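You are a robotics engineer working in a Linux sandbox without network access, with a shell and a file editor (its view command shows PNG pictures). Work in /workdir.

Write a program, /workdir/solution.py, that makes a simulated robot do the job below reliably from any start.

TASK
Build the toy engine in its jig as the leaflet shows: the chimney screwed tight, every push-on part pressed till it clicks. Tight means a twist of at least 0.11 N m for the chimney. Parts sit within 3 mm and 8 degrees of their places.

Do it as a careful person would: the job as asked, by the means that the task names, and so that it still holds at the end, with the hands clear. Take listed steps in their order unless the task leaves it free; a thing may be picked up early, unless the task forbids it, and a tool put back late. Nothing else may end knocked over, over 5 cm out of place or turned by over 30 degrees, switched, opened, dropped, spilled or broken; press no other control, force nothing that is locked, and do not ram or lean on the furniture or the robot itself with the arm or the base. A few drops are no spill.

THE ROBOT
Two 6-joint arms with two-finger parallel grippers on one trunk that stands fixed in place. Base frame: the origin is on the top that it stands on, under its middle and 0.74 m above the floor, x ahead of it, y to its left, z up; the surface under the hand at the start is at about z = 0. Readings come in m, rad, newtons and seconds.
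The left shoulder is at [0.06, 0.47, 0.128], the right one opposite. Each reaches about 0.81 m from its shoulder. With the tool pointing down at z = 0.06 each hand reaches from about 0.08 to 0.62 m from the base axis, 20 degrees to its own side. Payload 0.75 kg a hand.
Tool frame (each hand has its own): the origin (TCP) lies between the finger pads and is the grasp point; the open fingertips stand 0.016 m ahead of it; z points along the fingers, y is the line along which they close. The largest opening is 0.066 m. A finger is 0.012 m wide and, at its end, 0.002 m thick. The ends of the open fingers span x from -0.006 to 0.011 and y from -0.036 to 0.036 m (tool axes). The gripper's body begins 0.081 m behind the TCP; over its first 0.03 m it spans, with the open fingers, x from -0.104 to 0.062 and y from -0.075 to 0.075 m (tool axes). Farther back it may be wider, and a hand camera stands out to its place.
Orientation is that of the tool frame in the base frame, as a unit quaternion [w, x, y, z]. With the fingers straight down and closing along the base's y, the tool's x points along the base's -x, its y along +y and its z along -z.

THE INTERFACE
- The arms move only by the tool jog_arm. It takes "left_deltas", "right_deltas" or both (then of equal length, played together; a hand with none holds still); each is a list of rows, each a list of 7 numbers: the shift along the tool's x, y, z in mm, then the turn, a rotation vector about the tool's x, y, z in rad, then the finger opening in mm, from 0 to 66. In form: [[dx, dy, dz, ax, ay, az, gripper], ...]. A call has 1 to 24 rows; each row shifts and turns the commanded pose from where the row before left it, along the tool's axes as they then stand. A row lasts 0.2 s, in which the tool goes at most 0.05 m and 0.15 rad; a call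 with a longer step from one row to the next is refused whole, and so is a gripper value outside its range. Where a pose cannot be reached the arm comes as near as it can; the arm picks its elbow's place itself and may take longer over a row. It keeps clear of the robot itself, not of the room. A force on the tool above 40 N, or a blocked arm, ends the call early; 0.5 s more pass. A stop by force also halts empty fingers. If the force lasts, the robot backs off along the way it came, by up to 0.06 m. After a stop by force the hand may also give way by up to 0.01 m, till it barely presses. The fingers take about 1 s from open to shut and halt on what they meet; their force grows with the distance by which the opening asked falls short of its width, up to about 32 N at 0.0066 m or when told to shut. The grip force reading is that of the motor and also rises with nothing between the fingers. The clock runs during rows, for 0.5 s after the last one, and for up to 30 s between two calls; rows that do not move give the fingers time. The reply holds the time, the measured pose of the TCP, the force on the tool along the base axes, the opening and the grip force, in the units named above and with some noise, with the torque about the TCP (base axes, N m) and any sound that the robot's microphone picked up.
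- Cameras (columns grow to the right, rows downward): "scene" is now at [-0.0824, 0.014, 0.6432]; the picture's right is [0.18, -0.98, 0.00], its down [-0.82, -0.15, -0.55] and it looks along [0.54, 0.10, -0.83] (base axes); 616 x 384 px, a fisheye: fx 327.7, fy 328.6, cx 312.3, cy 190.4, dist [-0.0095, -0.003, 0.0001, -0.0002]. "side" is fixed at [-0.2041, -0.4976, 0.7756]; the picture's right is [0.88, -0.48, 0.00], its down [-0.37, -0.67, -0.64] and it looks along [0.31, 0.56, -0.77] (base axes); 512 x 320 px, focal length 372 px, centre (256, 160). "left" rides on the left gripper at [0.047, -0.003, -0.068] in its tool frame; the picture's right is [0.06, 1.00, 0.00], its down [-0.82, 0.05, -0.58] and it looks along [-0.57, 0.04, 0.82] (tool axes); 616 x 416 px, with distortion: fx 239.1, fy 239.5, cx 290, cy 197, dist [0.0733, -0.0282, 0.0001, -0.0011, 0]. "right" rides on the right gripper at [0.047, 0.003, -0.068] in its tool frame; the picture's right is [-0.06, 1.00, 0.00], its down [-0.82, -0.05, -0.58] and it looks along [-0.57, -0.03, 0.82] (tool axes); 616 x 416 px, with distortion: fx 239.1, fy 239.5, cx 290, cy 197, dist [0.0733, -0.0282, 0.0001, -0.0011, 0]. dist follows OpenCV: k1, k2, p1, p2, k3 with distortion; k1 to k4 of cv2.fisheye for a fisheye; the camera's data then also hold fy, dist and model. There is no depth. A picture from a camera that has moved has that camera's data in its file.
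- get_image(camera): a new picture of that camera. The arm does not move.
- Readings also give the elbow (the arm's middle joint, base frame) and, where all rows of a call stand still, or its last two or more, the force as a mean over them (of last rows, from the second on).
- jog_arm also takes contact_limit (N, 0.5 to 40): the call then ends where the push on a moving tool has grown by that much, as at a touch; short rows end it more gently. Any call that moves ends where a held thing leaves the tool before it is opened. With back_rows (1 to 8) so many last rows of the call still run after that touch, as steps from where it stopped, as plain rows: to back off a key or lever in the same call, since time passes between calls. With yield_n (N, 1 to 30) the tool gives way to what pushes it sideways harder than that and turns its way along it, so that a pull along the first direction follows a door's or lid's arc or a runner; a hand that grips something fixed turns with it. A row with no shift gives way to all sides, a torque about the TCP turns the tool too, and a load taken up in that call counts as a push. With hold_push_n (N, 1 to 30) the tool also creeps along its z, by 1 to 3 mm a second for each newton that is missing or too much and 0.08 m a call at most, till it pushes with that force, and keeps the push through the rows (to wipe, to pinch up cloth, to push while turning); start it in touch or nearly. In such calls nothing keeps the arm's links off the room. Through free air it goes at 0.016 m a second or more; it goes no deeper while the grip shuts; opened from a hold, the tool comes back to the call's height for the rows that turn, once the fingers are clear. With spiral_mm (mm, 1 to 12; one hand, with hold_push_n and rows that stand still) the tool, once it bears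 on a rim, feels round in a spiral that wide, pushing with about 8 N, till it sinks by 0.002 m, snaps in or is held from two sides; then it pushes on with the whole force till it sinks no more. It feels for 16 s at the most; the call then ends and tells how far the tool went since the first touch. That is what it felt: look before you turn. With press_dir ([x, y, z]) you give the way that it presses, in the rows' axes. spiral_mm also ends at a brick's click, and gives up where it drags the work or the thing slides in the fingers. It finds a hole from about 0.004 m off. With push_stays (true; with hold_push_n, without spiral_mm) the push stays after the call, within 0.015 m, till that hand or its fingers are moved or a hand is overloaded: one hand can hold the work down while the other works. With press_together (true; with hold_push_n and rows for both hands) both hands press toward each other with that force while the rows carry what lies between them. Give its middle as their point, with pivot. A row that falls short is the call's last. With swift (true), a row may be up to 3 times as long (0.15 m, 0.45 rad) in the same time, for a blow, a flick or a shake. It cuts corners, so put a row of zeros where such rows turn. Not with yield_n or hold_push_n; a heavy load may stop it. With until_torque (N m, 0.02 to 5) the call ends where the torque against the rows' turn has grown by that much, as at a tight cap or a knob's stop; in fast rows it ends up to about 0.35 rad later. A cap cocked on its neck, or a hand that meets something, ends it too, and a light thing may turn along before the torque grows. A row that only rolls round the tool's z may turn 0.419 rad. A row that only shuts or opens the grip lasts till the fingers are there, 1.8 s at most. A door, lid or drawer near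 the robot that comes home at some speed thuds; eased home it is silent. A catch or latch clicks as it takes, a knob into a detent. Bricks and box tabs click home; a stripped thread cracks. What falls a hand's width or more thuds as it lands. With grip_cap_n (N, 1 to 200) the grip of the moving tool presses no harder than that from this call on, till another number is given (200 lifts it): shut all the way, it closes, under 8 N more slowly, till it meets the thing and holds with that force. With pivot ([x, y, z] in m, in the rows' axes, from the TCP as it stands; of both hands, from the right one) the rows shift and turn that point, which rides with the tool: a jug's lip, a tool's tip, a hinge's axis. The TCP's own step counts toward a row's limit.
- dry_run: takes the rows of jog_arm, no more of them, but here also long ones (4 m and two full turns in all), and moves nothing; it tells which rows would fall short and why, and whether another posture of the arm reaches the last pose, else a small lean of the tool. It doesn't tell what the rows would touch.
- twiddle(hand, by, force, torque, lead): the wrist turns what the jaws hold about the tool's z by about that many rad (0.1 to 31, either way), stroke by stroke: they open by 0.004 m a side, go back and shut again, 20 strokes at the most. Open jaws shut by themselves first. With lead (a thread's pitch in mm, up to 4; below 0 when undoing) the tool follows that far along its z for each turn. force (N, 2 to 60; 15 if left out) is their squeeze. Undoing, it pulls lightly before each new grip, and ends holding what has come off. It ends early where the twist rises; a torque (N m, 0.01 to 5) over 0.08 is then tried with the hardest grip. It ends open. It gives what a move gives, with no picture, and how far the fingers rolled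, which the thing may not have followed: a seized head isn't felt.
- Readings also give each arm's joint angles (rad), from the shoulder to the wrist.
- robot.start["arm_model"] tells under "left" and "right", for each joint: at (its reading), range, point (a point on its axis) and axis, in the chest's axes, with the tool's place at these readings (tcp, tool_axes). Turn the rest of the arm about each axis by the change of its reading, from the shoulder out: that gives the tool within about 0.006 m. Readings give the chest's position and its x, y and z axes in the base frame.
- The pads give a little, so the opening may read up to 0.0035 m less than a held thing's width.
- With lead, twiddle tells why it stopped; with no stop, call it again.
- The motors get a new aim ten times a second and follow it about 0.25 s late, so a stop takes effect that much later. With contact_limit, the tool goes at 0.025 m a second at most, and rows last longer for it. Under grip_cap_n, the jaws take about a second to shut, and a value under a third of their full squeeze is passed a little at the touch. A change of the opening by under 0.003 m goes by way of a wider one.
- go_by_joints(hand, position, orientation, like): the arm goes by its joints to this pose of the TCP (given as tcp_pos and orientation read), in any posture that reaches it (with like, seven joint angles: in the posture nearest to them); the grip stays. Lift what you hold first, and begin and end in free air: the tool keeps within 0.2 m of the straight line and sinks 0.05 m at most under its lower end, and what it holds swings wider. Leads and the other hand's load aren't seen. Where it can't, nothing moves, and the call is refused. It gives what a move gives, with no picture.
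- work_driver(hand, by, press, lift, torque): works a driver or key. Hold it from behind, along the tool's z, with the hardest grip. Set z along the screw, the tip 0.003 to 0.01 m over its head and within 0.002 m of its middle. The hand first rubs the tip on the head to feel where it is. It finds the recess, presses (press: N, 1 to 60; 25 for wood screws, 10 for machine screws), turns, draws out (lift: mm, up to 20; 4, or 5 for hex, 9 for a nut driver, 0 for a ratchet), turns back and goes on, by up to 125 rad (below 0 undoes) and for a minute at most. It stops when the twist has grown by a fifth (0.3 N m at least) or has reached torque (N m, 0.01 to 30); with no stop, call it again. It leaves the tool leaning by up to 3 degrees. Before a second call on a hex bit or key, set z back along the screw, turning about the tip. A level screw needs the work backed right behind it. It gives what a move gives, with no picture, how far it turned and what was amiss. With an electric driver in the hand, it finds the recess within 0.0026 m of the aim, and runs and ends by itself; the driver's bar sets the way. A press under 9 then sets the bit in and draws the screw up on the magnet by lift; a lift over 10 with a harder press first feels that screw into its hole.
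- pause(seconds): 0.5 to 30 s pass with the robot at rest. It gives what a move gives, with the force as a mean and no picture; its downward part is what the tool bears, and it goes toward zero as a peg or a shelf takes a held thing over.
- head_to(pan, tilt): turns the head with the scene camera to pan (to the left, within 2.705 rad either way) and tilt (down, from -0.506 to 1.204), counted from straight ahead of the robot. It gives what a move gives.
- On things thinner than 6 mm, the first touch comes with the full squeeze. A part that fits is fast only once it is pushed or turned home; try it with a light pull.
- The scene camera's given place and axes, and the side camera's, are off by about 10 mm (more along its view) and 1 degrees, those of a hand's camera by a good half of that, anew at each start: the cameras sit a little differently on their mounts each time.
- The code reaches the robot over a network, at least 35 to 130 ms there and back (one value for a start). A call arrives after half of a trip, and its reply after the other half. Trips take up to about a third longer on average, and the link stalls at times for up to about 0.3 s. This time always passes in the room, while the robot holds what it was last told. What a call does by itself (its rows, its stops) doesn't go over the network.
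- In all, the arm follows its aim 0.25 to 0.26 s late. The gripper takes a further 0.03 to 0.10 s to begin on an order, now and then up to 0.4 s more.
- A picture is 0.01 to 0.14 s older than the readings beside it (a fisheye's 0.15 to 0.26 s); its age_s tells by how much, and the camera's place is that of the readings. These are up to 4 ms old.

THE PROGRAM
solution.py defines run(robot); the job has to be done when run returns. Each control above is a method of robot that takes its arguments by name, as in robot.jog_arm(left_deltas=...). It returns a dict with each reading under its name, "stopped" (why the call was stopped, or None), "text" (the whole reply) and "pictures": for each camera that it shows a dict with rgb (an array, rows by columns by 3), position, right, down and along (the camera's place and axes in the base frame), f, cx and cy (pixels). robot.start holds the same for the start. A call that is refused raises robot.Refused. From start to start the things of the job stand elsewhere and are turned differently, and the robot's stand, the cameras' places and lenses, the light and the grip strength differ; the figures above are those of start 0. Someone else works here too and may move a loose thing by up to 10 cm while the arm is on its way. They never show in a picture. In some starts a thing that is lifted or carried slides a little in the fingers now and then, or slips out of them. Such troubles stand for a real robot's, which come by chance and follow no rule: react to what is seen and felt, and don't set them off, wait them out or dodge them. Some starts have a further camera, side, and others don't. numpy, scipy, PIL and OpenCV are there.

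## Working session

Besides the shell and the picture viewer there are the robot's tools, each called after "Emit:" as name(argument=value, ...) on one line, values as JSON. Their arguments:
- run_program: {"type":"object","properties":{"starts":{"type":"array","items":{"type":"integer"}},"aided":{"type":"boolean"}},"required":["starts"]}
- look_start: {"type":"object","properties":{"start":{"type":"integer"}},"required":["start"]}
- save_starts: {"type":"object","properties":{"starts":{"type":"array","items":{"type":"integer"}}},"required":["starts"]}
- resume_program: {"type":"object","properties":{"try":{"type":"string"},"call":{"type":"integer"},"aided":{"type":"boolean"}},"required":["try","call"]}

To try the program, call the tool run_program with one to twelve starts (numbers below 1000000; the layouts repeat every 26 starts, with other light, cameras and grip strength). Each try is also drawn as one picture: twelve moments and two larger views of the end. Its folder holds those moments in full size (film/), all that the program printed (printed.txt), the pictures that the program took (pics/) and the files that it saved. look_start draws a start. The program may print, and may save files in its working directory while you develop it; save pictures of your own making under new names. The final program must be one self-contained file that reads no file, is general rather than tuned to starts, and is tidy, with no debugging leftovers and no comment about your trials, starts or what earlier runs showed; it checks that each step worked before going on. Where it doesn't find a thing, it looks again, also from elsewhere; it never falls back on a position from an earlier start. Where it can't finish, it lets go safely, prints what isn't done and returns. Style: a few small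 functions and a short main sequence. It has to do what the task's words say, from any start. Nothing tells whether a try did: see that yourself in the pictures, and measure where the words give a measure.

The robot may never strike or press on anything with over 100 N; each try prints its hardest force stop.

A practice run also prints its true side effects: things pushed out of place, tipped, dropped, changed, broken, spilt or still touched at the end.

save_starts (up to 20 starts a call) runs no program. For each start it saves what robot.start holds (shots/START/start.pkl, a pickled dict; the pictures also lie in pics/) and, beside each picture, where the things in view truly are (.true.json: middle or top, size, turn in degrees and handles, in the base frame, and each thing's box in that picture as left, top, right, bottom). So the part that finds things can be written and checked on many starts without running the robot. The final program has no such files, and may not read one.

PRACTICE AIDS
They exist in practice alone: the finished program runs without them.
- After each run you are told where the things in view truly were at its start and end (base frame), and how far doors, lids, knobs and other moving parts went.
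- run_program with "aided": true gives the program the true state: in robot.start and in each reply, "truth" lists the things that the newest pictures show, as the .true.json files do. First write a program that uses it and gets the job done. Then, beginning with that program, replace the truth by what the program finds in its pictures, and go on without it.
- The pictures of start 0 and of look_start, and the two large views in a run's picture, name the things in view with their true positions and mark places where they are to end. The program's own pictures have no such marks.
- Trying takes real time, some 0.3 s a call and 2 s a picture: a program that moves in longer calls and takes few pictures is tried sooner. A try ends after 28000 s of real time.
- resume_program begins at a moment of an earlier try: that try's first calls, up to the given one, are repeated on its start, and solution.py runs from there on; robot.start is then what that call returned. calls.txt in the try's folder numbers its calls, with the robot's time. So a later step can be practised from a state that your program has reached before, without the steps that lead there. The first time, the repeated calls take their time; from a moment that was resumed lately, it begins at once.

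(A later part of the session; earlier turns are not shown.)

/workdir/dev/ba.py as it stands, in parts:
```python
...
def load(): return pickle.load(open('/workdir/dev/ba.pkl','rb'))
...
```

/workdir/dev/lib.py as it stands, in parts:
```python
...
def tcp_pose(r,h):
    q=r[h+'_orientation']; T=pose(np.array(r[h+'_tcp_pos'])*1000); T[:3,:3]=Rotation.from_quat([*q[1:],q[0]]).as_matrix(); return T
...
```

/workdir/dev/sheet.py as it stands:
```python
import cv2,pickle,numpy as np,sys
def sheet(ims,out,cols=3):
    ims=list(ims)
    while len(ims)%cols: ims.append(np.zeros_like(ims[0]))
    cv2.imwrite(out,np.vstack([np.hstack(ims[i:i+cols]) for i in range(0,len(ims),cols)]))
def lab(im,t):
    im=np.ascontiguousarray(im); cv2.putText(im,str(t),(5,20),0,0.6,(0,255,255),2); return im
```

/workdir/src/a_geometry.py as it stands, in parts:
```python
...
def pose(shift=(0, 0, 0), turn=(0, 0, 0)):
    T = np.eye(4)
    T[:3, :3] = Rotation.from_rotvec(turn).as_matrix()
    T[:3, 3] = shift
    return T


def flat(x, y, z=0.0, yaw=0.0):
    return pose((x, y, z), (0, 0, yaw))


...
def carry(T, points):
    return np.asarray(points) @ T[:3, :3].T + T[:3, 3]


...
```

```bash
cd /workdir && cat dev/kin.py dev/kin2.py && cat > dev/fr1.py <<'E'
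from lib import *
L=pickle.load(open('/workdir/runs/008_start3/fr.pkl','rb'))
for h in ('left','right'):
    print(h)
    for e in L:
        if e['h']!=h: continue
        T=tcp_pose(e['r'],h)
        dp=T[:3,3]-e['p']*1000; dr=np.degrees(Rotation.from_matrix(T[:3,:3]@e['R'].T).as_rotvec())
        print(e['tag'],e['d'].round(1),'err',dp.round(1),dr.round(2),np.array(e['r'][h+'_wrist_force']))
E
cd dev && python fr1.py | awk '{print}' | sed 's/  */ /g' | head -200
```

```text
from ba import *
B=load(); d=pickle.load(open('/workdir/shots/0/start.pkl','rb'))
J6=[0,1,3,4,5,6]
def fk(m,q):
    T=flat(0,0,128); ax=[];pt=[]
    for i,a in zip(J6,q):
        w=np.array(m['axis'][i]); p=np.array(m['point'][i])*1000
        ax.append(T[:3,:3]@w); pt.append(carry(T,p))
        T=T@pose(p)@pose(turn=w*(a-m['at'][i]))@pose(-p)
    E=pose(np.array(m['tcp'])*1000); E[:3,:3]=Rotation.from_matrix(np.array(m['tool_axes']).T).as_matrix(); T=T@E
    ax=np.array(ax);pt=np.array(pt)
    return T,np.vstack([np.cross(ax,T[:3,3]-pt).T,ax.T]),ax,pt
if __name__=='__main__':
  for j,sh in enumerate(B.shots):
    h=sh['hand']; q=np.array(sh['read'][h+'_joint angles'])[J6]; T,J,ax,pt=fk(d['arm_model'][h],q)
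    R=sh['v'].given@inv(NOM[h]); Tt=sh['cam']@inv(sh['mount'])
    e=np.r_[Tt[:3,3]-R[:3,3],Rotation.from_matrix(Tt[:3,:3]@R[:3,:3].T).as_rotvec()]
    if j%2==0: print(j,h[0],q,'fk',round(norm(T[:3,3]-R[:3,3]),1),'e',e[:3].round(1),(e[3:]/DEG).round(1),'dq',(np.linalg.solve(J,e)/DEG).round(1))
from kin import *
from scipy.optimize import least_squares
for h in ('left','right'):
    S=[(j,s) for j,s in enumerate(B.shots) if s['hand']==h and j not in(66,)]
    Q=[np.array(s['read'][h+'_joint angles'])[J6] for j,s in S]; m=d['arm_model'][h]
    def grav(q):
        T,J,ax,pt=fk(m,q); cs=[(pt[1]+pt[2])/2,(pt[2]+pt[4])/2,(pt[4]+T[:3,3])/2]; ms=[1.4,1.3,1.0]; first=[1,2,5]
        return np.array([sum(ax[i]@np.cross(c-pt[i],[0,0,-9.81e-3*k]) for c,k,f in zip(cs,ms,first) if i<=f) for i in range(6)])
    G=[grav(q) for q in Q]; T0=[fk(m,q)[0] for q in Q]
    def res(z,flex):
        r=[]
        for (j,s),q,g,t0 in zip(S,Q,G,T0):
            R=s['v'].given@inv(NOM[h]); mount=s['mount']@step(z[6:12])
            dq=z[:6].copy()
            if flex: dq[1:3]+=z[12:14]*g[1:3]; dq[4]+=z[14]*g[4]
            T=fk(m,q+dq)[0]@inv(t0)@R; Tt=s['cam']@inv(mount)
            r.append(np.r_[Tt[:3,3]-T[:3,3],Rotation.from_matrix(Tt[:3,:3]@T[:3,:3].T).as_rotvec()/DEG*2.5])
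        return np.r_[np.ravel(r),z[:6]/.05,z[6:9]/5,z[9:12]/.02,z[12:]/.05]
    for flex in (0,1):
        z=least_squares(res,np.zeros(15),args=(flex,),loss='soft_l1',x_scale=np.r_[[.01]*6,1,1,1,[.01]*6]).x
        r=res(z,flex)[:6*len(S)].reshape(-1,6)/[1,1,1,2.5,2.5,2.5]
        print(h,'off',z[:6]/DEG,'mount',z[6:9],z[9:12]/DEG,'flex',z[12:]/DEG,'\n  rms',np.sqrt((r**2).mean(0)),'max',abs(r).max(0))
    print(np.array(G)[::10])
left
in [0. 0. 0. 0. 0. 0.] err [ 1.8 -1.3 5.1] [-0.49 -0.49 0.12] [0.7 0. 2.8]
stair0 [1. 0. 0. 0. 0. 0.] err [ 0.8 -1.1 4.4] [-0.49 -0.49 0.12] [-0.1 -0.9 2.6]
stair0 [2. 0. 0. 0. 0. 0.] err [-0.2 -1. 4.2] [-0.4 -0.57 0.12] [ 0.2 -0.5 2.5]
stair0 [3. 0. 0. 0. 0. 0.] err [-0.5 -0.6 4. ] [-0.32 -0.49 0.12] [-1.4 1.6 1.2]
stair0 [4. 0. 0. 0. 0. 0.] err [-1.1 -0.5 3.9] [-0.32 -0.49 0.12] [-0.3 1.7 1.8]
stair0 [5. 0. 0. 0. 0. 0.] err [-0.8 -0.3 3.7] [-0.32 -0.49 0.12] [-0.3 1.3 2.1]
stair0 [4. 0. 0. 0. 0. 0.] err [ 0.2 -0.3 3.5] [-0.32 -0.49 0.12] [-0.4 0.4 1.6]
stair0 [3. 0. 0. 0. 0. 0.] err [ 1.2 -0.3 3.4] [-0.32 -0.49 0.12] [0.7 0.1 1.7]
stair0 [2. 0. 0. 0. 0. 0.] err [ 2.2 -0.3 3.3] [-0.32 -0.49 0.12] [-0.1 -0.8 0.9]
stair0 [1. 0. 0. 0. 0. 0.] err [ 2.1 -0.3 3. ] [-0.24 -0.41 0.04] [ 0.6 -1.5 1.8]
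stair0 [0. 0. 0. 0. 0. 0.] err [ 2. -0.5 3. ] [-0.24 -0.41 0.04] [-0.1 -1.2 1. ]
stair0 [-1. -0. -0. -0. -0. -0.] err [ 2.8 -0.5 2.9] [-0.24 -0.41 0.04] [ 0.3 -0.4 2. ]
stair0 [-2. -0. -0. -0. -0. -0.] err [ 2.5 -0.7 2.7] [-0.24 -0.41 0.04] [ 0.5 -1.2 0.9]
stair0 [-3. -0. -0. -0. -0. -0.] err [ 2.2 -0.9 2.6] [-0.24 -0.41 0.04] [ 0.9 -1.6 0.3]
stair0 [-2. -0. -0. -0. -0. -0.] err [ 1.1 -0.9 2.5] [-0.24 -0.41 0.04] [0.3 0. 0.8]
stair0 [-1. -0. -0. -0. -0. -0.] err [ 0.1 -0.8 2.4] [-0.24 -0.41 0.04] [-0.8 -0.8 1.3]
stair0 [0. 0. 0. 0. 0. 0.] err [-0.8 -0.7 2.3] [-0.24 -0.41 0.04] [-0.3 0.2 0.3]
stair1 [0. 1. 0. 0. 0. 0.] err [ 0. -1. 1.8] [-0.08 -0.41 0.12] [ 0.9 -3.9 1.7]
stair1 [0. 2. 0. 0. 0. 0.] err [ 0.1 -0.8 0.4] [ 0. -0.49 0.12] [ 0.6 -4. 2.4]
stair1 [0. 3. 0. 0. 0. 0.] err [ 0. -0.6 -1. ] [ 0.32 -0.32 0.12] [ 0.5 -4.7 0.4]
stair1 [0. 4. 0. 0. 0. 0.] err [ 0. -0.2 -2.9] [ 0.49 -0.32 0.12] [ 0.2 -5.6 0.5]
stair1 [0. 5. 0. 0. 0. 0.] err [ 0. -0.7 -3.3] [ 0.65 -0.32 0.12] [ 1.3 -6.5 0. ]
stair1 [0. 4. 0. 0. 0. 0.] err [ 0. 0.5 -3.4] [ 0.65 -0.32 0.12] [ 1.4 -6.2 0.3]
stair1 [0. 3. 0. 0. 0. 0.] err [ 0.1 1.5 -3.4] [ 0.49 -0.32 0.12] [ 1.2 -0.4 -1.2]
stair1 [0. 2. 0. 0. 0. 0.] err [ 0.1 2.2 -3. ] [ 0.49 -0.32 0.12] [-0.2 3.1 -2.4]
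stair1 [0. 1. 0. 0. 0. 0.] err [ 0.2 2.8 -2.8] [ 0.49 -0.32 0.12] [-0.6 3.4 -2.1]
stair1 [0. 0. 0. 0. 0. 0.] err [ 0.4 2.3 -1.3] [ 0.08 -0.41 0.12] [-1.4 3.9 -1.9]
stair1 [-0. -1. -0. -0. -0. -0.] err [0.8 1.3 1.1] [-0.16 -0.49 0.12] [-1.5 6.2 -1.7]
stair1 [-0. -2. -0. -0. -0. -0.] err [1.3 1.5 1.8] [-0.16 -0.49 0.12] [-1.1 7.5 -0.1]
stair1 [-0. -3. -0. -0. -0. -0.] err [1.5 1.6 1.9] [-0.32 -0.49 0.12] [-1. 7.6 -0.3]
stair1 [-0. -2. -0. -0. -0. -0.] err [1.5 0.5 1.9] [-0.32 -0.49 0.12] [-0.6 3.5 0.3]
stair1 [-0. -1. -0. -0. -0. -0.] err [ 1.4 -0.5 1.8] [-0.32 -0.49 0.12] [ 0.2 -0.3 1.6]
stair1 [0. 0. 0. 0. 0. 0.] err [ 1.2 -0.5 1.2] [-0.08 -0.41 0.12] [ 0.9 -2.6 0.9]
stair2 [0. 0. 1. 0. 0. 0.] err [ 1.1 -0.5 0.1] [-0.08 -0.41 0.12] [-0.1 -0.7 -0.2]
stair2 [0. 0. 2. 0. 0. 0.] err [ 1.1 -0.4 -0.9] [-0.08 -0.41 0.12] [-0.4 1.4 -0.3]
stair2 [0. 0. 3. 0. 0. 0.] err [ 1.1 0. -1.8] [ 0. -0.32 0.04] [ 0.6 0.8 -1.5]
stair2 [0. 0. 4. 0. 0. 0.] err [ 0.6 0.6 -2.8] [ 0.24 -0.4 0.04] [-0.7 2.4 -1.1]
stair2 [0. 0. 5. 0. 0. 0.] err [ 0.5 0.9 -3.7] [ 0.32 -0.32 0.12] [ 0.5 1.5 -1.3]
stair2 [0. 0. 4. 0. 0. 0.] err [ 0.6 0.8 -2.6] [ 0.24 -0.41 0.12] [-2. 1.9 -2.9]
stair2 [0. 0. 3. 0. 0. 0.] err [ 0.6 0.8 -1.5] [ 0.24 -0.41 0.12] [ 0.7 -2.4 0. ]
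stair2 [0. 0. 2. 0. 0. 0.] err [ 0.6 0.7 -0.5] [ 0.24 -0.41 0.12] [ 0.6 -3. 0.6]
stair2 [0. 0. 1. 0. 0. 0.] err [0.7 0.2 0.4] [ 0.08 -0.41 0.12] [ 0.8 -3.2 0.4]
stair2 [0. 0. 0. 0. 0. 0.] err [0.9 0. 1.2] [ 0.08 -0.41 0.12] [ 0.3 -1.3 0.3]
stair2 [-0. -0. -1. -0. -0. -0.] err [ 0.9 -0.3 2.2] [-0.08 -0.41 0.12] [ 0.4 -0.9 0.9]
stair2 [-0. -0. -2. -0. -0. -0.] err [ 0.9 -0.5 2.1] [-0.16 -0.49 0.12] [ 1.1 -2.3 2.1]
stair2 [-0. -0. -3. -0. -0. -0.] err [ 0.9 -0.3 2.6] [-0.16 -0.49 0.12] [ 0.7 -3.5 1.6]
stair2 [-0. -0. -2. -0. -0. -0.] err [ 1.3 -0.2 1.4] [-0.16 -0.49 0.12] [ 0.8 -2. 0.9]
stair2 [-0. -0. -1. -0. -0. -0.] err [ 1.3 -0.1 0.4] [-0.16 -0.49 0.12] [-1.1 2.7 0. ]
stair2 [0. 0. 0. 0. 0. 0.] err [ 1.2 -0.1 -0.6] [-0.16 -0.49 0.12] [-0.6 2.6 -0.7]
stair5 [0. 0. 0. 0. 0. 0.3] err [ 1.1 0.3 -0.6] [-0.08 -0.41 -0.18] [-0.7 2.3 -0.4]
stair5 [0. 0. 0. 0. 0. 0.6] err [ 0.6 0.8 -0.4] [ 0.25 -0.4 -0.16] [ 0.3 3.9 -1.2]
stair5 [0. 0. 0. 0. 0. 0.9] err [ 0.6 0.8 -0.3] [ 0.08 -0.4 -0.46] [ 0.2 4.4 -1.2]
stair5 [0. 0. 0. 0. 0. 1.2] err [ 1.1 -0.3 0.3] [-0.08 -0.41 -0.27] [ 0.3 -1.4 1.5]
stair5 [0. 0. 0. 0. 0. 1.5] err [ 1.1 -0.4 0.3] [-0.08 -0.41 -0.25] [-0.8 -1.8 0. ]
stair5 [0. 0. 0. 0. 0. 1.2] err [ 1. -0.3 0.2] [-0.08 -0.41 0.05] [ 0.9 -1.5 1. ]
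stair5 [0. 0. 0. 0. 0. 0.9] err [ 1. -0.3 0.2] [-0.08 -0.41 0.35] [ 0.5 -1. -0.3]
stair5 [0. 0. 0. 0. 0. 0.6] err [ 1. -0.2 0.2] [ 0. -0.32 0.33] [ 0.4 -0.6 -0.7]
stair5 [0. 0. 0. 0. 0. 0.3] err [ 1. -0.1 0.1] [-0.08 -0.41 0.06] [ 0.4 -0.8 -0.1]
stair5 [0. 0. 0. 0. 0. 0.] err [ 1. -0.1 0.1] [-0.08 -0.41 0.12] [ 0.7 -0.9 -0.3]
stair5 [-0. -0. -0. -0. -0. -0.3] err [1. 0. 0.1] [-0.08 -0.41 0.42] [ 0.3 -1.5 0.1]
stair5 [-0. -0. -0. -0. -0. -0.6] err [1. 0. 0.] [-0.08 -0.4 0.23] [-1.2 3.6 -0.9]
stair5 [-0. -0. -0. -0. -0. -0.9] err [1. 0. 0.] [-0. -0.32 0.21] [ 0.6 -1.2 0.5]
stair5 [-0. -0. -0. -0. -0. -0.6] err [0.9 0. 0. ] [-0. -0.32 -0.09] [ 0.8 -1.1 0.3]
stair5 [-0. -0. -0. -0. -0. -0.3] err [0.9 0. 0. ] [-0. -0.32 -0.07] [-1.6 2.8 -0.3]
stair5 [0. 0. 0. 0. 0. 0.] err [0.9 0. 0. ] [ 0. -0.32 -0.37] [-1.9 2.3 -0.1]
away [ 1. -1.1 3.8 0.2 -0.8 0.5] err [ 0.9 1.4 -1.4] [ 0.25 -0.25 0.06] [-1.1 4.7 -1.6]
dither0 [0. 0. 0. 0. 0. 0.] err [ 0.5 -0.8 1. ] [ 0. -0.65 0.04] [ 0.8 -3.1 1.7]
away [-1. 1.1 -3.8 -0.2 0.8 -0.5] err [ 0.5 -0.9 2.3] [-0.01 -0.48 -0.15] [-0.1 -3.1 2.5]
dither0 [0. 0. 0. 0. 0. 0.] err [ 1.9 1. -1.5] [ 0.08 -0.41 -0.05] [-1. 3.5 -0.9]
away [-18.6 -1.8 -7.5 -1.1 -0.8 -0.5] err [ 1.1 0.4 -5.1] [ 0.61 -0.16 -0.13] [ 0.6 -7.7 0.2]
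dither0 [0. 0. 0. 0. 0. 0.] err [ 1.7 2.5 -1.9] [ 0.32 -0.49 0.04] [-0.7 3.8 -1.3]
away [18.6 1.8 7.5 1.1 0.8 0.5] err [0.9 1.6 1.7] [-0.44 -0.82 0.29] [-2. 6.8 -0.5]
dither0 [0. 0. 0. 0. 0. 0.] err [ 0.8 -0.8 1.1] [ 0.24 -0.4 0.04] [-0.3 -0.9 0.6]
away [ 7.2 0.8 -4.5 -1.4 -0.7 0.3] err [ 1. -0.1 -3.8] [ 0.65 -0.2 0.28] [ 0.7 -7.2 -0.8]
dither1 [0. 0. 0. 0. 0. 0.] err [ 0.7 0.4 -1.7] [ 0.24 -0.41 -0.21] [ 1.3 -3.1 0.8]
away [-7.2 -0.8 4.5 1.4 0.7 -0.3] err [1.9 1.4 0.2] [-0.17 -0.44 -0.04] [-1.8 6.4 -0.9]
dither1 [0. 0. 0. 0. 0. 0.] err [ 1.3 0.9 -2.1] [ 0.41 -0.41 -0.05] [ 0. 0.9 -1.2]
away [-5.2 -1. 4.7 2.2 -1.9 2.3] err [0.8 1. 1.4] [-0.2 -0.3 -0.14] [-1.3 7.2 -1.2]
dither1 [0. 0. 0. 0. 0. 0.] err [ 1.1 -0.2 -2.4] [ 0.41 -0.4 0.04] [ 1. -3. 0.1]
away [ 5.2 1. -4.7 -2.2 1.9 -2.3] err [ 0.9 0.9 -6.5] [ 1.26 -0.29 -0.06] [ 2.6 -8.6 -1.1]
dither1 [0. 0. 0. 0. 0. 0.] err [ 1.3 0.5 -3.3] [ 0.41 -0.41 -0.05] [ 1.1 -3.6 -0.2]
away [14.4 10.5 2.1 -1.8 -0. 1. ] err [ 2. 0.3 -7.1] [ 1.25 -0.39 0.11] [ 2.3 -8.5 0.3]
dither2 [0. 0. 0. 0. 0. 0.] err [ 0.8 -0.6 1.9] [-0.32 -0.65 -0.05] [-0.7 2.1 -0.2]
away [-14.4 -10.5 -2.1 1.8 0. -1. ] err [1.6 1.2 1.5] [-0.28 -0.41 -0.04] [-1.2 7.5 -0.5]
dither2 [0. 0. 0. 0. 0. 0.] err [ 0.4 0.8 -8. ] [ 0.89 -0.24 0.12] [ 0.8 -7.2 -2. ]
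away [-3.5 -9.4 10.4 -0.7 0.5 -0.4] err [ 2.3 2.4 -5.7] [ 0.82 -0.41 0.18] [-1. 3.1 -2.9]
dither2 [0. 0. 0. 0. 0. 0.] err [ 0.4 0.5 -6.8] [ 0.89 -0.24 -0.05] [ 0.1 -3.1 -1.2]
away [ 3.5 9.4 -10.4 0.7 -0.5 0.4] err [ 0.2 0. -6.8] [0.8 0.09 0.06] [ 1.2 -10.2 -0.8]
dither2 [0. 0. 0. 0. 0. 0.] err [ 0.2 1.5 -5.1] [ 0.81 -0.32 0.04] [ 0.5 -2.2 -0.5]
away [ 8. -4.9 10.9 -2. -1. 1.4] err [ -1.5 4.2 -11.4] [ 1.66 -0.12 -0.13] [ 0.4 -2.4 -2.5]
dither3 [0. 0. 0. 0. 0. 0.] err [ 0.8 -0.5 -0.8] [ 0.08 -0.57 0.12] [ 0.1 -1. -0.3]
away [ -8. 4.9 -10.9 2. 1. -1.4] err [ 2.9 -2.5 5.9] [-0.86 -1.15 0.21] [-0.1 -0.1 2.2]
dither3 [0. 0. 0. 0. 0. 0.] err [ 1.1 1. -3.8] [ 0.49 -0.49 -0.05] [ 1.2 -2.1 -0.5]
away [-10.2 5. 3.5 1.9 -1.1 2.5] err [ 0.8 -0.3 -7. ] [ 0.5 -0.32 0.1 ] [ 1.2 -9. -2.4]
dither3 [0. 0. 0. 0. 0. 0.] err [ 0.6 1.8 -2.6] [ 0.57 -0.24 -0.05] [-2. 3.1 -1.6]
away [10.2 -5. -3.5 -1.9 1.1 -2.5] err [1.2 2.6 1.1] [ 0.39 -0.73 0.39] [-1.5 2.8 0.4]
dither3 [0. 0. 0. 0. 0. 0.] err [ 0.4 1.2 -2.5] [ 0.57 -0.4 0.04] [ 1.2 -2.8 0.2]
right
in [0. 0. 0. 0. 0. 0.] err [ 1.9 -1.7 0.2] [-0.16 -0.81 0.05] [0.4 1.5 3. ]
stair0 [1. 0. 0. 0. 0. 0.] err [ 1. -2.5 -2.2] [-0.41 -0.73 0.05] [-0.6 -3.2 1.4]
stair0 [2. 0. 0. 0. 0. 0.] err [ 0.1 -2.6 -2.7] [-0.49 -0.65 0.05] [-1.6 -3.9 0.3]
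stair0 [3. 0. 0. 0. 0. 0.] err [-0.9 -2.3 -2.8] [-0.49 -0.65 0.05] [ 0.1 -3.4 1.2]
stair0 [4. 0. 0. 0. 0. 0.] err [-0.6 -2.6 -3.2] [-0.49 -0.65 0.05] [-0.7 -4.6 0.7]
stair0 [5. 0. 0. 0. 0. 0.] err [-0.5 -2.7 -3.2] [-0.49 -0.65 0.05] [-1.1 -4. -0.3]
stair0 [4. 0. 0. 0. 0. 0.] err [ 0.5 -2.8 -3.7] [-0.57 -0.73 0.05] [-1.2 -6.4 0.3]
stair0 [3. 0. 0. 0. 0. 0.] err [ 1.5 -2.7 -3.7] [-0.57 -0.73 0.05] [-1.6 -4.6 1. ]
stair0 [2. 0. 0. 0. 0. 0.] err [ 2.5 -2.7 -3.7] [-0.57 -0.73 -0.04] [-0.3 -1.9 0.7]
stair0 [1. 0. 0. 0. 0. 0.] err [ 3. -2.7 -3.7] [-0.57 -0.73 -0.04] [-0.4 -1.5 1.1]
stair0 [0. 0. 0. 0. 0. 0.] err [ 3.4 -2.6 -4. ] [-0.57 -0.73 -0.04] [-0.1 0.2 1.4]
stair0 [-1. -0. -0. -0. -0. -0.] err [ 3.4 -2.6 -4. ] [-0.57 -0.73 -0.04] [-1. -0.2 0.6]
stair0 [-2. -0. -0. -0. -0. -0.] err [ 2.7 -2.3 -3.8] [-0.57 -0.73 -0.04] [2.1 2.5 1.1]
stair0 [-3. -0. -0. -0. -0. -0.] err [ 3.6 -2.3 -3.9] [-0.57 -0.73 -0.04] [0.5 1.3 1.6]
stair0 [-2. -0. -0. -0. -0. -0.] err [ 2.3 -2.3 -4. ] [-0.57 -0.73 -0.04] [-0.4 -1.8 -0.1]
stair0 [-1. -0. -0. -0. -0. -0.] err [ 1.3 -2.3 -4.1] [-0.57 -0.73 -0.04] [-0.2 2.2 1.2]
stair0 [0. 0. 0. 0. 0. 0.] err [ 0.3 -2.4 -4.2] [-0.73 -0.73 -0.04] [0.1 0.3 1.4]
stair1 [0. 1. 0. 0. 0. 0.] err [ 0.3 -3.4 -4.3] [-0.73 -0.73 -0.04] [-2.7 -3.4 0.7]
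stair1 [0. 2. 0. 0. 0. 0.] err [ 0.3 -4.4 -4.2] [-0.73 -0.73 -0.04] [-2.9 -9. -0.7]
stair1 [0. 3. 0. 0. 0. 0.] err [ 0.5 -3.8 -5.3] [-0.73 -0.73 -0.04] [-2.1 -9.5 -1. ]
stair1 [0. 4. 0. 0. 0. 0.] err [ 1.1 -3.6 -4.7] [-0.57 -0.73 -0.04] [-1.7 -9.8 -1.1]
stair1 [0. 5. 0. 0. 0. 0.] err [ 1.2 -4.4 -4.6] [-0.57 -0.73 -0.04] [-2. -9.6 -0.9]
stair1 [0. 4. 0. 0. 0. 0.] err [ 1.2 -3.3 -4.6] [-0.57 -0.73 -0.04] [-0.5 -8.4 0.1]
stair1 [0. 3. 0. 0. 0. 0.] err [ 1.2 -2.3 -4.6] [-0.57 -0.73 -0.04] [0.6 0. 0.3]
stair1 [0. 2. 0. 0. 0. 0.] err [ 1.2 -1.5 -4.8] [-0.57 -0.73 -0.04] [1.2 5.7 1.7]
stair1 [0. 1. 0. 0. 0. 0.] err [ 0.8 -2.1 -6.9] [-0.97 -0.65 -0.12] [0.9 7.5 1.4]
stair1 [0. 0. 0. 0. 0. 0.] err [ 0.6 -1.7 -8.5] [-1.05 -0.57 0.05] [0.5 7.2 1.6]
stair1 [-0. -1. -0. -0. -0. -0.] err [ 0.4 -2.1 -10. ] [-1.3 -0.65 0.05] [1.3 8.2 1.7]
stair1 [-0. -2. -0. -0. -0. -0.] err [ 0.2 -2.1 -11.2] [-1.38 -0.57 0.05] [ 1.6 7.8 -0.1]
stair1 [-0. -3. -0. -0. -0. -0.] err [ 0.2 -1.9 -11.9] [-1.62 -0.49 0.05] [ 0.9 10.3 0.1]
stair1 [-0. -2. -0. -0. -0. -0.] err [ 0.6 -3. -11.9] [-1.62 -0.49 0.05] [ 0.8 3.3 -2.1]
stair1 [-0. -1. -0. -0. -0. -0.] err [ 0.6 -4. -11.7] [-1.62 -0.49 0.05] [ 0.8 -0.6 -1.6]
stair1 [0. 0. 0. 0. 0. 0.] err [ 0.6 -5.1 -11.4] [-1.62 -0.49 0.05] [-1.9 -5.2 -3.2]
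stair2 [0. 0. 1. 0. 0. 0.] err [ 0.5 -4.7 -11.5] [-1.62 -0.49 0.05] [-1.2 -4.8 -3.4]
stair2 [0. 0. 2. 0. 0. 0.] err [ 0.9 -4.7 -11.8] [-1.62 -0.49 0.05] [-0.7 -4.7 -2. ]
stair2 [0. 0. 3. 0. 0. 0.] err [ 0.7 -4.2 -11.7] [-1.46 -0.49 0.05] [-0.6 -5.6 -2.8]
stair2 [0. 0. 4. 0. 0. 0.] err [ 0.8 -4.2 -12.4] [-1.46 -0.49 0.05] [-0.5 -2.2 -2. ]
stair2 [0. 0. 5. 0. 0. 0.] err [ 0.8 -4.7 -12.9] [-1.7 -0.57 0.05] [-0.5 -3.6 -3.2]
stair2 [0. 0. 4. 0. 0. 0.] err [ 0.8 -4.6 -11.7] [-1.7 -0.57 0.05] [-1.5 -4. -2.5]
stair2 [0. 0. 3. 0. 0. 0.] err [ 0.9 -4.4 -10.5] [-1.62 -0.49 0.05] [-0.5 -3.4 -1.8]
stair2 [0. 0. 2. 0. 0. 0.] err [ 0.8 -4.3 -9.4] [-1.62 -0.49 0.05] [-0.3 -3.5 -0.8]
stair2 [0. 0. 1. 0. 0. 0.] err [ 0.9 -3.9 -8.4] [-1.46 -0.49 0.05] [ 0.1 2.6 -0.5]
stair2 [0. 0. 0. 0. 0. 0.] err [ 1. -3.5 -7.4] [-1.38 -0.57 0.05] [ 0.6 0.9 -0.4]
stair2 [-0. -0. -1. -0. -0. -0.] err [ 1.1 -3. -6.4] [-1.22 -0.57 0.05] [0. 2.9 0.2]
stair2 [-0. -0. -2. -0. -0. -0.] err [ 1.2 -2.4 -5.6] [-1.13 -0.65 0.05] [1.4 5.2 1.7]
stair2 [-0. -0. -3. -0. -0. -0.] err [ 1.3 -2.1 -5.2] [-1.05 -0.57 0.05] [1.5 5.2 1.6]
stair2 [-0. -0. -2. -0. -0. -0.] err [ 1.3 -2.1 -6.3] [-1.05 -0.57 0.05] [0.9 3.8 1.2]
stair2 [-0. -0. -1. -0. -0. -0.] err [ 1.3 -2.2 -7.3] [-1.05 -0.57 0.05] [ 0.7 2.6 -1. ]
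stair2 [0. 0. 0. 0. 0. 0.] err [ 1.3 -2.2 -8.3] [-1.05 -0.57 0.05] [-0.8 1.6 -0.6]
stair5 [0. 0. 0. 0. 0. 0.3] err [ 1.3 -2.3 -8.3] [-1.05 -0.57 -0.25] [ 0.3 1.7 -1.8]
stair5 [0. 0. 0. 0. 0. 0.6] err [ 1.2 -3. -8. ] [-1.13 -0.65 -0.23] [ 0. 0.9 -1.4]
stair5 [0. 0. 0. 0. 0. 0.9] err [ 1.3 -3. -8. ] [-1.05 -0.58 -0.21] [0.5 5.6 1.7]
stair5 [0. 0. 0. 0. 0. 1.2] err [ 1.2 -3. -8. ] [-1.05 -0.58 -0.02] [0.4 5.1 1.1]
stair5 [0. 0. 0. 0. 0. 1.5] err [ 1.2 -3. -8. ] [-1.13 -0.66 0. ] [1.6 4.3 1.2]
stair5 [0. 0. 0. 0. 0. 1.2] err [ 1.2 -3.1 -8. ] [-1.13 -0.66 0.3 ] [1. 3.7 0.9]
stair5 [0. 0. 0. 0. 0. 0.9] err [ 1.2 -3.1 -8.1] [-1.13 -0.66 0.28] [0.6 3.7 0.4]
stair5 [0. 0. 0. 0. 0. 0.6] err [ 1.2 -3.1 -8.1] [-1.05 -0.57 0.26] [1.3 3. 0. ]
stair5 [0. 0. 0. 0. 0. 0.3] err [ 1.3 -3.1 -8.1] [-1.05 -0.57 0.56] [ 0. 2. -0.5]
stair5 [0. 0. 0. 0. 0. 0.] err [ 1.3 -3.1 -8.1] [-1.05 -0.57 0.37] [-0.4 2.3 0.4]
stair5 [-0. -0. -0. -0. -0. -0.3] err [ 1.3 -3.1 -8.1] [-1.06 -0.56 0.51] [0.5 1.4 0.1]
stair5 [-0. -0. -0. -0. -0. -0.6] err [ 1.3 -3.1 -8.1] [-1.14 -0.64 0.48] [1.3 2.8 0.6]
stair5 [-0. -0. -0. -0. -0. -0.9] err [ 1.3 -3.2 -8.1] [-1.14 -0.64 0.54] [ 0.3 2.5 -0.1]
stair5 [-0. -0. -0. -0. -0. -0.6] err [ 1.3 -3.2 -8.1] [-1.14 -0.64 0.24] [0.2 2.6 0.7]
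stair5 [-0. -0. -0. -0. -0. -0.3] err [ 1.1 -4. -8.2] [-1.38 -0.56 -0.14] [-1. -4.1 -1.6]
stair5 [0. 0. 0. 0. 0. 0.] err [ 1.1 -3.9 -8.1] [-1.3 -0.65 0.05] [-0.4 -2.4 -0.1]
away [ 1. -1.1 3.8 0.2 -0.8 0.5] err [ 2.8 -3.5 -11.9] [-1.61 -0.5 -0.02] [ 1.2 5.4 -0.9]
dither0 [0. 0. 0. 0. 0. 0.] err [ 1.2 -3.5 -7.7] [-1.22 -0.57 0.05] [-0.8 -2.4 -1.1]
away [-1. 1.1 -3.8 -0.2 0.8 -0.5] err [-0.2 -4.1 -4. ] [-0.9 -0.72 0.27] [-1.7 -7.4 -0.1]
dither0 [0. 0. 0. 0. 0. 0.] err [ 0.8 -3.4 -7.4] [-1.22 -0.24 0.05] [-1.3 -6.3 -2.1]
away [-18.6 -1.8 -7.5 -1.1 -0.8 -0.5] err [ 0.7 -2. -6.9] [-0.93 -0.55 0.19] [0.6 4.1 0.9]
dither0 [0. 0. 0. 0. 0. 0.] err [ 2.5 -4.4 -8.7] [-1.46 -0.81 -0.28] [-1.3 -4.9 -2.2]
away [18.6 1.8 7.5 1.1 0.8 0.5] err [ 1.8 -4. -7. ] [-1.18 -0.9 -0.1 ] [-2.4 -7.3 -1.8]
dither0 [0. 0. 0. 0. 0. 0.] err [ 1.3 -2.8 -7.4] [-0.97 -0.32 0.21] [-0.5 -0.4 -1.2]
away [ 7.2 0.8 -4.5 -1.4 -0.7 0.3] err [ 0.3 -3.3 -4.5] [-0.64 -0.37 -0.12] [ -2.6 -10.3 -2.6]
dither1 [0. 0. 0. 0. 0. 0.] err [ 1.3 -4.6 -13.8] [-2.03 -0.4 0.21] [-1.5 -1.3 -3. ]
away [-7.2 -0.8 4.5 1.4 0.7 -0.3] err [ 3.9 -2.6 -14.4] [-1.95 -0.76 -0.03] [ 2.6 11.2 -0.4]
dither1 [0. 0. 0. 0. 0. 0.] err [ 2. -3.7 -7.8] [-1.22 -0.57 0.05] [-0.7 -1.5 -0.2]
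away [-5.2 -1. 4.7 2.2 -1.9 2.3] err [ 1.6 -2. -14.3] [-2.07 -0.26 0. ] [ 2.6 11.3 -0.7]
dither1 [0. 0. 0. 0. 0. 0.] err [ 2.3 -3.3 -8.7] [-1.3 -0.49 0.05] [ 0.6 0.9 -1.3]
away [ 5.2 1. -4.7 -2.2 1.9 -2.3] err [ 1. -4.4 -3.7] [-0.93 -0.81 0.48] [ -2.2 -10.2 -1.7]
dither1 [0. 0. 0. 0. 0. 0.] err [ 2.2 -3.5 -14. ] [-1.86 -0.4 -0.12] [ 1.9 9. -1.5]
away [14.4 10.5 2.1 -1.8 -0. 1. ] err [-0.1 -4.4 -5.3] [-0.94 -0.49 -0.12] [ -2.3 -10.5 -1.6]
dither2 [0. 0. 0. 0. 0. 0.] err [ 1.3 -3.5 -10.1] [-1.46 -0.49 0.05] [-0.7 -2.3 -1.5]
away [-14.4 -10.5 -2.1 1.8 0. -1. ] err [ 2.5 -2.4 -13.4] [-1.82 -0.64 0.13] [ 2.2 10.2 -0.8]
dither2 [0. 0. 0. 0. 0. 0.] err [ 1. -3.5 -10.3] [-1.54 -0.4 0.05] [-0.9 -3.8 -2.6]
away [-3.5 -9.4 10.4 -0.7 0.5 -0.4] err [ 2.5 -0.2 -13.4] [-1.61 -0.57 0.12] [ 1.6 9.9 -0.7]
dither2 [0. 0. 0. 0. 0. 0.] err [ 1.9 -2.9 -11. ] [-1.38 -0.4 -0.04] [ 0. -0.2 -2.5]
away [ 3.5 9.4 -10.4 0.7 -0.5 0.4] err [ 0.3 -5.5 -4.4] [-1.47 -0.24 -0.03] [-2.2 -9.5 -0.1]
dither2 [0. 0. 0. 0. 0. 0.] err [ 1.2 -2.8 -10.9] [-1.54 -0.4 0.05] [ 1. 3.4 -2. ]
away [ 8. -4.9 10.9 -2. -1. 1.4] err [ 0.2 -3.8 -13.8] [-1.58 -0.48 0.26] [-0.6 -3.3 -3.1]
dither3 [0. 0. 0. 0. 0. 0.] err [ 1.6 -3. -7.2] [-1.54 -0.4 0.21] [-0.6 0.2 -0.6]
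away [ -8. 4.9 -10.9 2. 1. -1.4] err [ 4.2 -1.5 -4.5] [-1.18 -0.82 0.15] [1.2 5.6 1.6]
dither3 [0. 0. 0. 0. 0. 0.] err [ 1.1 -2.4 -7.7] [-1.3 -0.49 0.21] [-0.3 0.2 -0.5]
away [-10.2 5. 3.5 1.9 -1.1 2.5] err [ 0.9 -2.2 -14.1] [-2.1 -0.37 0.08] [ 2.5 10.7 -0.2]
dither3 [0. 0. 0. 0. 0. 0.] err [ 2.5 -2.9 -10. ] [-1.38 -0.57 0.05] [-0.9 -3.6 -1.6]
away [10.2 -5. -3.5 -1.9 1.1 -2.5] err [ 1.9 -3.6 -2.9] [-0.67 -1.11 0.34] [-2.2 -9.8 -1.7]
dither3 [0. 0. 0. 0. 0. 0.] err [ 2.4 -3.1 -10. ] [-1.38 -0.57 -0.12] [-0.7 0.5 -1.4]
```

```bash
cd /workdir/dev && cat > fr2.py <<'E'
from lib import *
import matplotlib; matplotlib.use('Agg'); import matplotlib.pyplot as plt
J6=[0,1,3,4,5,6]
def fk(m,q):
    T=flat(0,0,128); ax=[];pt=[]
    for i,a in zip(J6,q):
        w=np.array(m['axis'][i]); p=np.array(m['point'][i])*1000
        ax.append(T[:3,:3]@w); pt.append(carry(T,p))
        T=T@pose(p)@pose(turn=w*(a-m['at'][i]))@pose(-p)
    E=pose(np.array(m['tcp'])*1000); E[:3,:3]=Rotation.from_matrix(np.array(m['tool_axes']).T).as_matrix(); T=T@E
    ax=np.array(ax);pt=np.array(pt)
    return T,np.vstack([np.cross(ax,T[:3,3]-pt).T,ax.T])
d=pickle.load(open('/workdir/shots/3/start.pkl','rb'))
L=pickle.load(open('/workdir/runs/008_start3/fr.pkl','rb'))
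fig,A=plt.subplots(6,2,figsize=(15,11))
for k,h in enumerate(('left','right')):
    E=[];Q=[]
    for e in L:
        if e['h']!=h: continue
        T=tcp_pose(e['r'],h); q=np.array(e['r'][h+'_joint angles'])[J6]
        F,J=fk(d['arm_model'][h],q)
        err=np.r_[e['p']*1000-T[:3,3],Rotation.from_matrix(e['R']@T[:3,:3].T).as_rotvec()]
        E.append(np.linalg.solve(J,err));Q.append(q)
    E=np.array(E)*1000;Q=np.array(Q)*1000;dQ=np.diff(Q,axis=0,prepend=Q[:1])
    print(h,Q[0],F[:3,3]-T[:3,3]);print(J[:3]/1000)
    for j in range(6):
        a=A[j,k];a.plot(E[:,j],'k-',lw=.5);a.scatter(range(len(E)),E[:,j],c=np.where(dQ[:,j]>.5,'r',np.where(dQ[:,j]<-.5,'b','gray')),s=14);a.plot((Q[:,j]-Q[:65,j].mean()).clip(-30,30),'g-',lw=.7);a.grid();a.set_ylabel('%s j%d'%(h,j+1))
plt.tight_layout();plt.savefig('/workdir/pics/fr.png',dpi=80)
E
python fr2.py; python -c "
import pickle;d=pickle.load(open('/workdir/shots/3/start.pkl','rb'));print(d['arm_model']['left']); print(d.keys())"
```

```text
{'at': [0.98175, 0.76027, 0.0, 0.42272, 0.00052, 1.97467, 0.97546], 'range': [[-3.05433, 3.05433], [-1.81514, 1.22173], [0.0, 0.0], [0.03491, 3.10669], [-3.05433, 3.05433], [-1.8326, 2.19911], [-3.05433, 3.05433]], 'point': [[0.06, 0.47, -0.048], [0.06, 0.47, 0.0], [0.06, 0.47, 0.0], [0.1988, 0.2622, 0.1764], [0.3017, 0.1083, 0.2521], [0.3531, 0.0313, 0.2899], [0.3522, 0.0327, 0.1851]], 'axis': [[0.0, 0.0, -1.0], [0.8314, 0.5556, 0.0], [0.0, 0.0, 0.0], [0.8314, 0.5556, 0.0], [-0.5143, 0.7697, -0.3782], [0.8315, 0.5555, -0.0004], [0.0092, -0.013, 0.9999]], 'slides': [False, False, False, False, False, False, False], 'tcp': [0.3514, 0.0339, 0.0902], 'tool_axes': [[-0.9999, 0.0055, 0.0085], [0.0056, 0.9999, 0.013], [-0.0084, 0.013, -0.9999]]}
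dict_keys(['stopped', 'text', 'clock', 'left_tcp_pos', 'left_orientation', 'left_wrist_force', 'left_torque', 'left_finger_gap', 'left_gripper_force', 'left_joint angles', 'left_elbow', 'right_tcp_pos', 'right_orientation', 'right_wrist_force', 'right_torque', 'right_finger_gap', 'right_gripper_force', 'right_joint angles', 'right_elbow', 'chest position', 'chest axes', 'head pan, tilt', 'pictures', 'arm_model'])Traceback (most recent call last):
  File "/workdir/dev/fr2.py", line 2, in <module>
    import matplotlib; matplotlib.use('Agg'); import matplotlib.pyplot as plt
    ^^^^^^^^^^^^^^^^^
ModuleNotFoundError: No module named 'matplotlib'
```

```bash
cd /workdir/dev && cat > plot.py <<'E'
import cv2,numpy as np
def panel(series,w=640,h=150,title='',ylim=None,xlim=None):
    """series: list of (x,y,colour,mode) mode '-' or '.'"""
    im=np.full((h,w,3),255,np.uint8)
    xs=np.concatenate([np.asarray(s[0],float) for s in series]);ys=np.concatenate([np.asarray(s[1],float) for s in series])
    x0,x1=xlim or (xs.min(),xs.max());y0,y1=ylim or (ys.min(),ys.max())
    if y1==y0:y1+=1
    f=lambda x,y:(int(35+(x-x0)/(x1-x0+1e-9)*(w-45)),int(h-12-(y-y0)/(y1-y0)*(h-24)))
    def ticks(a,b,n):
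        st=10**np.floor(np.log10((b-a)/n)); st*=next(k for k in(1,2,5,10) if (b-a)/(st*k)<=n*1.3); return np.arange(np.ceil(a/st)*st,b+1e-9,st)
    for t in ticks(y0,y1,5):
        cv2.line(im,f(x0,t),f(x1,t),(215,215,215) if abs(t)>1e-9 else (150,150,150));cv2.putText(im,'%g'%round(t,4),(0,f(x0,t)[1]+3),0,.35,(0,0,0))
    for t in ticks(x0,x1,8):
        cv2.line(im,f(t,y0),f(t,y1),(230,230,230));cv2.putText(im,'%g'%round(t,4),(f(t,y0)[0]-6,h-2),0,.33,(0,0,0))
    for x,y,c,m in series:
        P=[f(a,b) for a,b in zip(x,y)]
        if m=='-': cv2.polylines(im,[np.array(P)],False,c,1,cv2.LINE_AA)
        else:
            for p in P: cv2.circle(im,p,2,c,-1)
    cv2.putText(im,title,(40,11),0,.42,(0,0,160));return im
E
python - <<'E'
import re
s=open('fr2.py').read()
s=s.replace("import matplotlib; matplotlib.use('Agg'); import matplotlib.pyplot as plt","from plot import panel")
s=s.replace("fig,A=plt.subplots(6,2,figsize=(15,11))","A=[[],[]]")
s=s[:s.index("        a=A[j,k]")]+"""        n=np.arange(len(E));up=dQ[:,j]>.5;dn=dQ[:,j]<-.5
        A[k].append(panel([(n,E[:,j],(0,0,0),'-'),(n[up],E[up,j],(0,0,255),'.'),(n[dn],E[dn,j],(255,0,0),'.'),(n[:65],Q[:65,j]-Q[:65,j].mean(),(0,160,0),'-')],title='%s j%d'%(h,j+1)))
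cv2.imwrite('/workdir/pics/fr.png',np.hstack([np.vstack(a) for a in A]))
"""
open('fr2.py','w').write(s)
E
python fr2.py
```

```text
left [1340.  419. 1468.   -7. 1246. -227.] [-0.1   0.09  0.24]
[[-0.45 -0.01 -0.07 -0.18 -0.04  0.  ]
 [-0.11  0.05  0.29 -0.04  0.19 -0.  ]
 [-0.   -0.46 -0.28 -0.    0.    0.  ]]
right [1360.  555. 1257.  -14. 1332. -208.] [-0.11 -0.06 -0.2 ]
[[-0.49 -0.01 -0.06 -0.19 -0.04  0.  ]
 [ 0.11 -0.06 -0.27  0.04 -0.2   0.  ]
 [ 0.   -0.5  -0.29 -0.    0.   -0.  ]]
```

View /workdir/pics/fr.png

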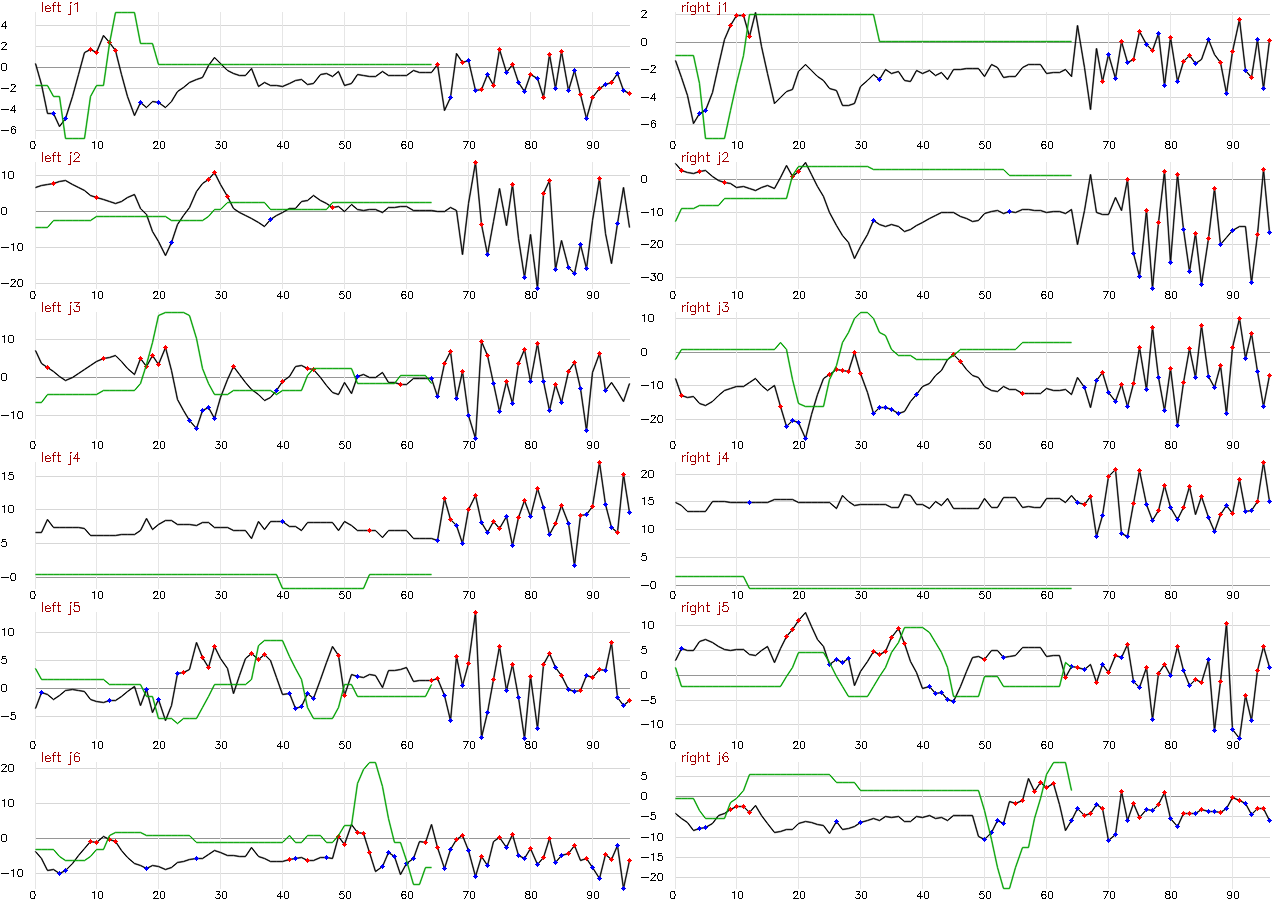

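```bash
cd /workdir
python - <<'E'
import json,glob
t=json.load(open(glob.glob('/workdir/shots/0/pics/*scene.true.json')[0]))
print(type(t), t.keys() if isinstance(t,dict) else len(t))
for k in (t if isinstance(t,list) else t['things']): print({a:b for a,b in k.items() if a!='box'})
E
ls shots/0 shots/0/pics; cat dev/sheet.py
```

```text
<class 'dict'> dict_keys(['time_s', 'things'])
{'name': 'engine chassis', 'centre': [0.041, 0.218, 0.012], 'size': [0.183, 0.04, 0.023], 'yaw': -92.0, 'tilt': 0, 'foot_top_z': [0.0, 0.023]}
{'name': 'geared wheelset', 'centre': [0.14, 0.26, 0.026], 'size': [0.037, 0.057, 0.037], 'yaw': -90.0, 'tilt': 15, 'foot_top_z': [0.003, 0.049]}
{'name': 'plain wheelset', 'centre': [0.14, 0.312, 0.026], 'size': [0.037, 0.057, 0.037], 'yaw': -90.0, 'tilt': 15, 'foot_top_z': [0.003, 0.049]}
{'name': 'plain wheelset', 'centre': [0.14, 0.208, 0.026], 'size': [0.037, 0.057, 0.037], 'yaw': -90.0, 'tilt': 15, 'foot_top_z': [0.003, 0.049]}
{'name': 'engine motor', 'centre': [0.243, 0.106, 0.008], 'size': [0.047, 0.02, 0.015], 'yaw': -106.0, 'tilt': 0, 'foot_top_z': [0.0, 0.015]}
{'name': 'ballast weight', 'centre': [0.251, 0.272, 0.011], 'size': [0.022, 0.022, 0.022], 'yaw': -56.0, 'tilt': 0, 'foot_top_z': [0.0, 0.022]}
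{'name': 'green boiler', 'centre': [0.116, -0.173, 0.025], 'size': [0.088, 0.036, 0.049], 'yaw': -94.0, 'tilt': 0, 'foot_top_z': [0.0, 0.049]}
{'name': 'green cell', 'centre': [0.153, 0.377, 0.007], 'size': [0.05, 0.014, 0.014], 'yaw': -119.0, 'tilt': 0, 'foot_top_z': [0.0, 0.014]}
{'name': 'red footplate', 'centre': [0.033, -0.177, 0.035], 'size': [0.17, 0.058, 0.069], 'yaw': -93.0, 'tilt': 0, 'foot_top_z': [0.0, 0.069]}
{'name': 'chimney', 'centre': [0.247, -0.082, 0.015], 'size': [0.023, 0.023, 0.029], 'yaw': -101.0, 'tilt': 0, 'foot_top_z': [0.0, 0.029]}
{'name': 'yellow dome', 'centre': [0.275, -0.217, 0.009], 'size': [0.019, 0.019, 0.018], 'yaw': -60.0, 'tilt': 0, 'foot_top_z': [0.0, 0.018]}
{'name': 'headlamp', 'centre': [0.171, -0.298, 0.009], 'size': [0.012, 0.014, 0.018], 'yaw': -109.0, 'tilt': 0, 'foot_top_z': [0.0, 0.018]}
{'name': 'blue cab', 'centre': [0.084, -0.314, 0.022], 'size': [0.038, 0.05, 0.044], 'yaw': -106.0, 'tilt': 0, 'foot_top_z': [0.0, 0.044]}
{'name': 'cab roof', 'centre': [0.297, -0.164, 0.007], 'size': [0.041, 0.055, 0.014], 'yaw': -91.0, 'tilt': 0, 'foot_top_z': [0.0, 0.015]}
{'name': 'coal bunker', 'centre': [0.376, -0.173, 0.012], 'size': [0.023, 0.046, 0.024], 'yaw': -68.0, 'tilt': 0, 'foot_top_z': [0.0, 0.024]}
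{'name': 'engine leaflet', 'centre': [0.413, 0.096, 0.133], 'size': [0.42, 0.193, 0.265], 'yaw': -89.0, 'tilt': 0, 'foot_top_z': [0.0, 0.265]}
shots/0:
pics
start.pkl

shots/0/pics:
000_left.json
000_left.png
000_left.true.json
000_right.json
000_right.png
000_right.true.json
000_scene.json
000_scene.png
000_scene.true.json
000_side.json
000_side.png
000_side.true.json
import cv2,pickle,numpy as np,sys
def sheet(ims,out,cols=3):
    ims=list(ims)
    while len(ims)%cols: ims.append(np.zeros_like(ims[0]))
    cv2.imwrite(out,np.vstack([np.hstack(ims[i:i+cols]) for i in range(0,len(ims),cols)]))
def lab(im,t):
    im=np.ascontiguousarray(im); cv2.putText(im,str(t),(5,20),0,0.6,(0,255,255),2); return im
```

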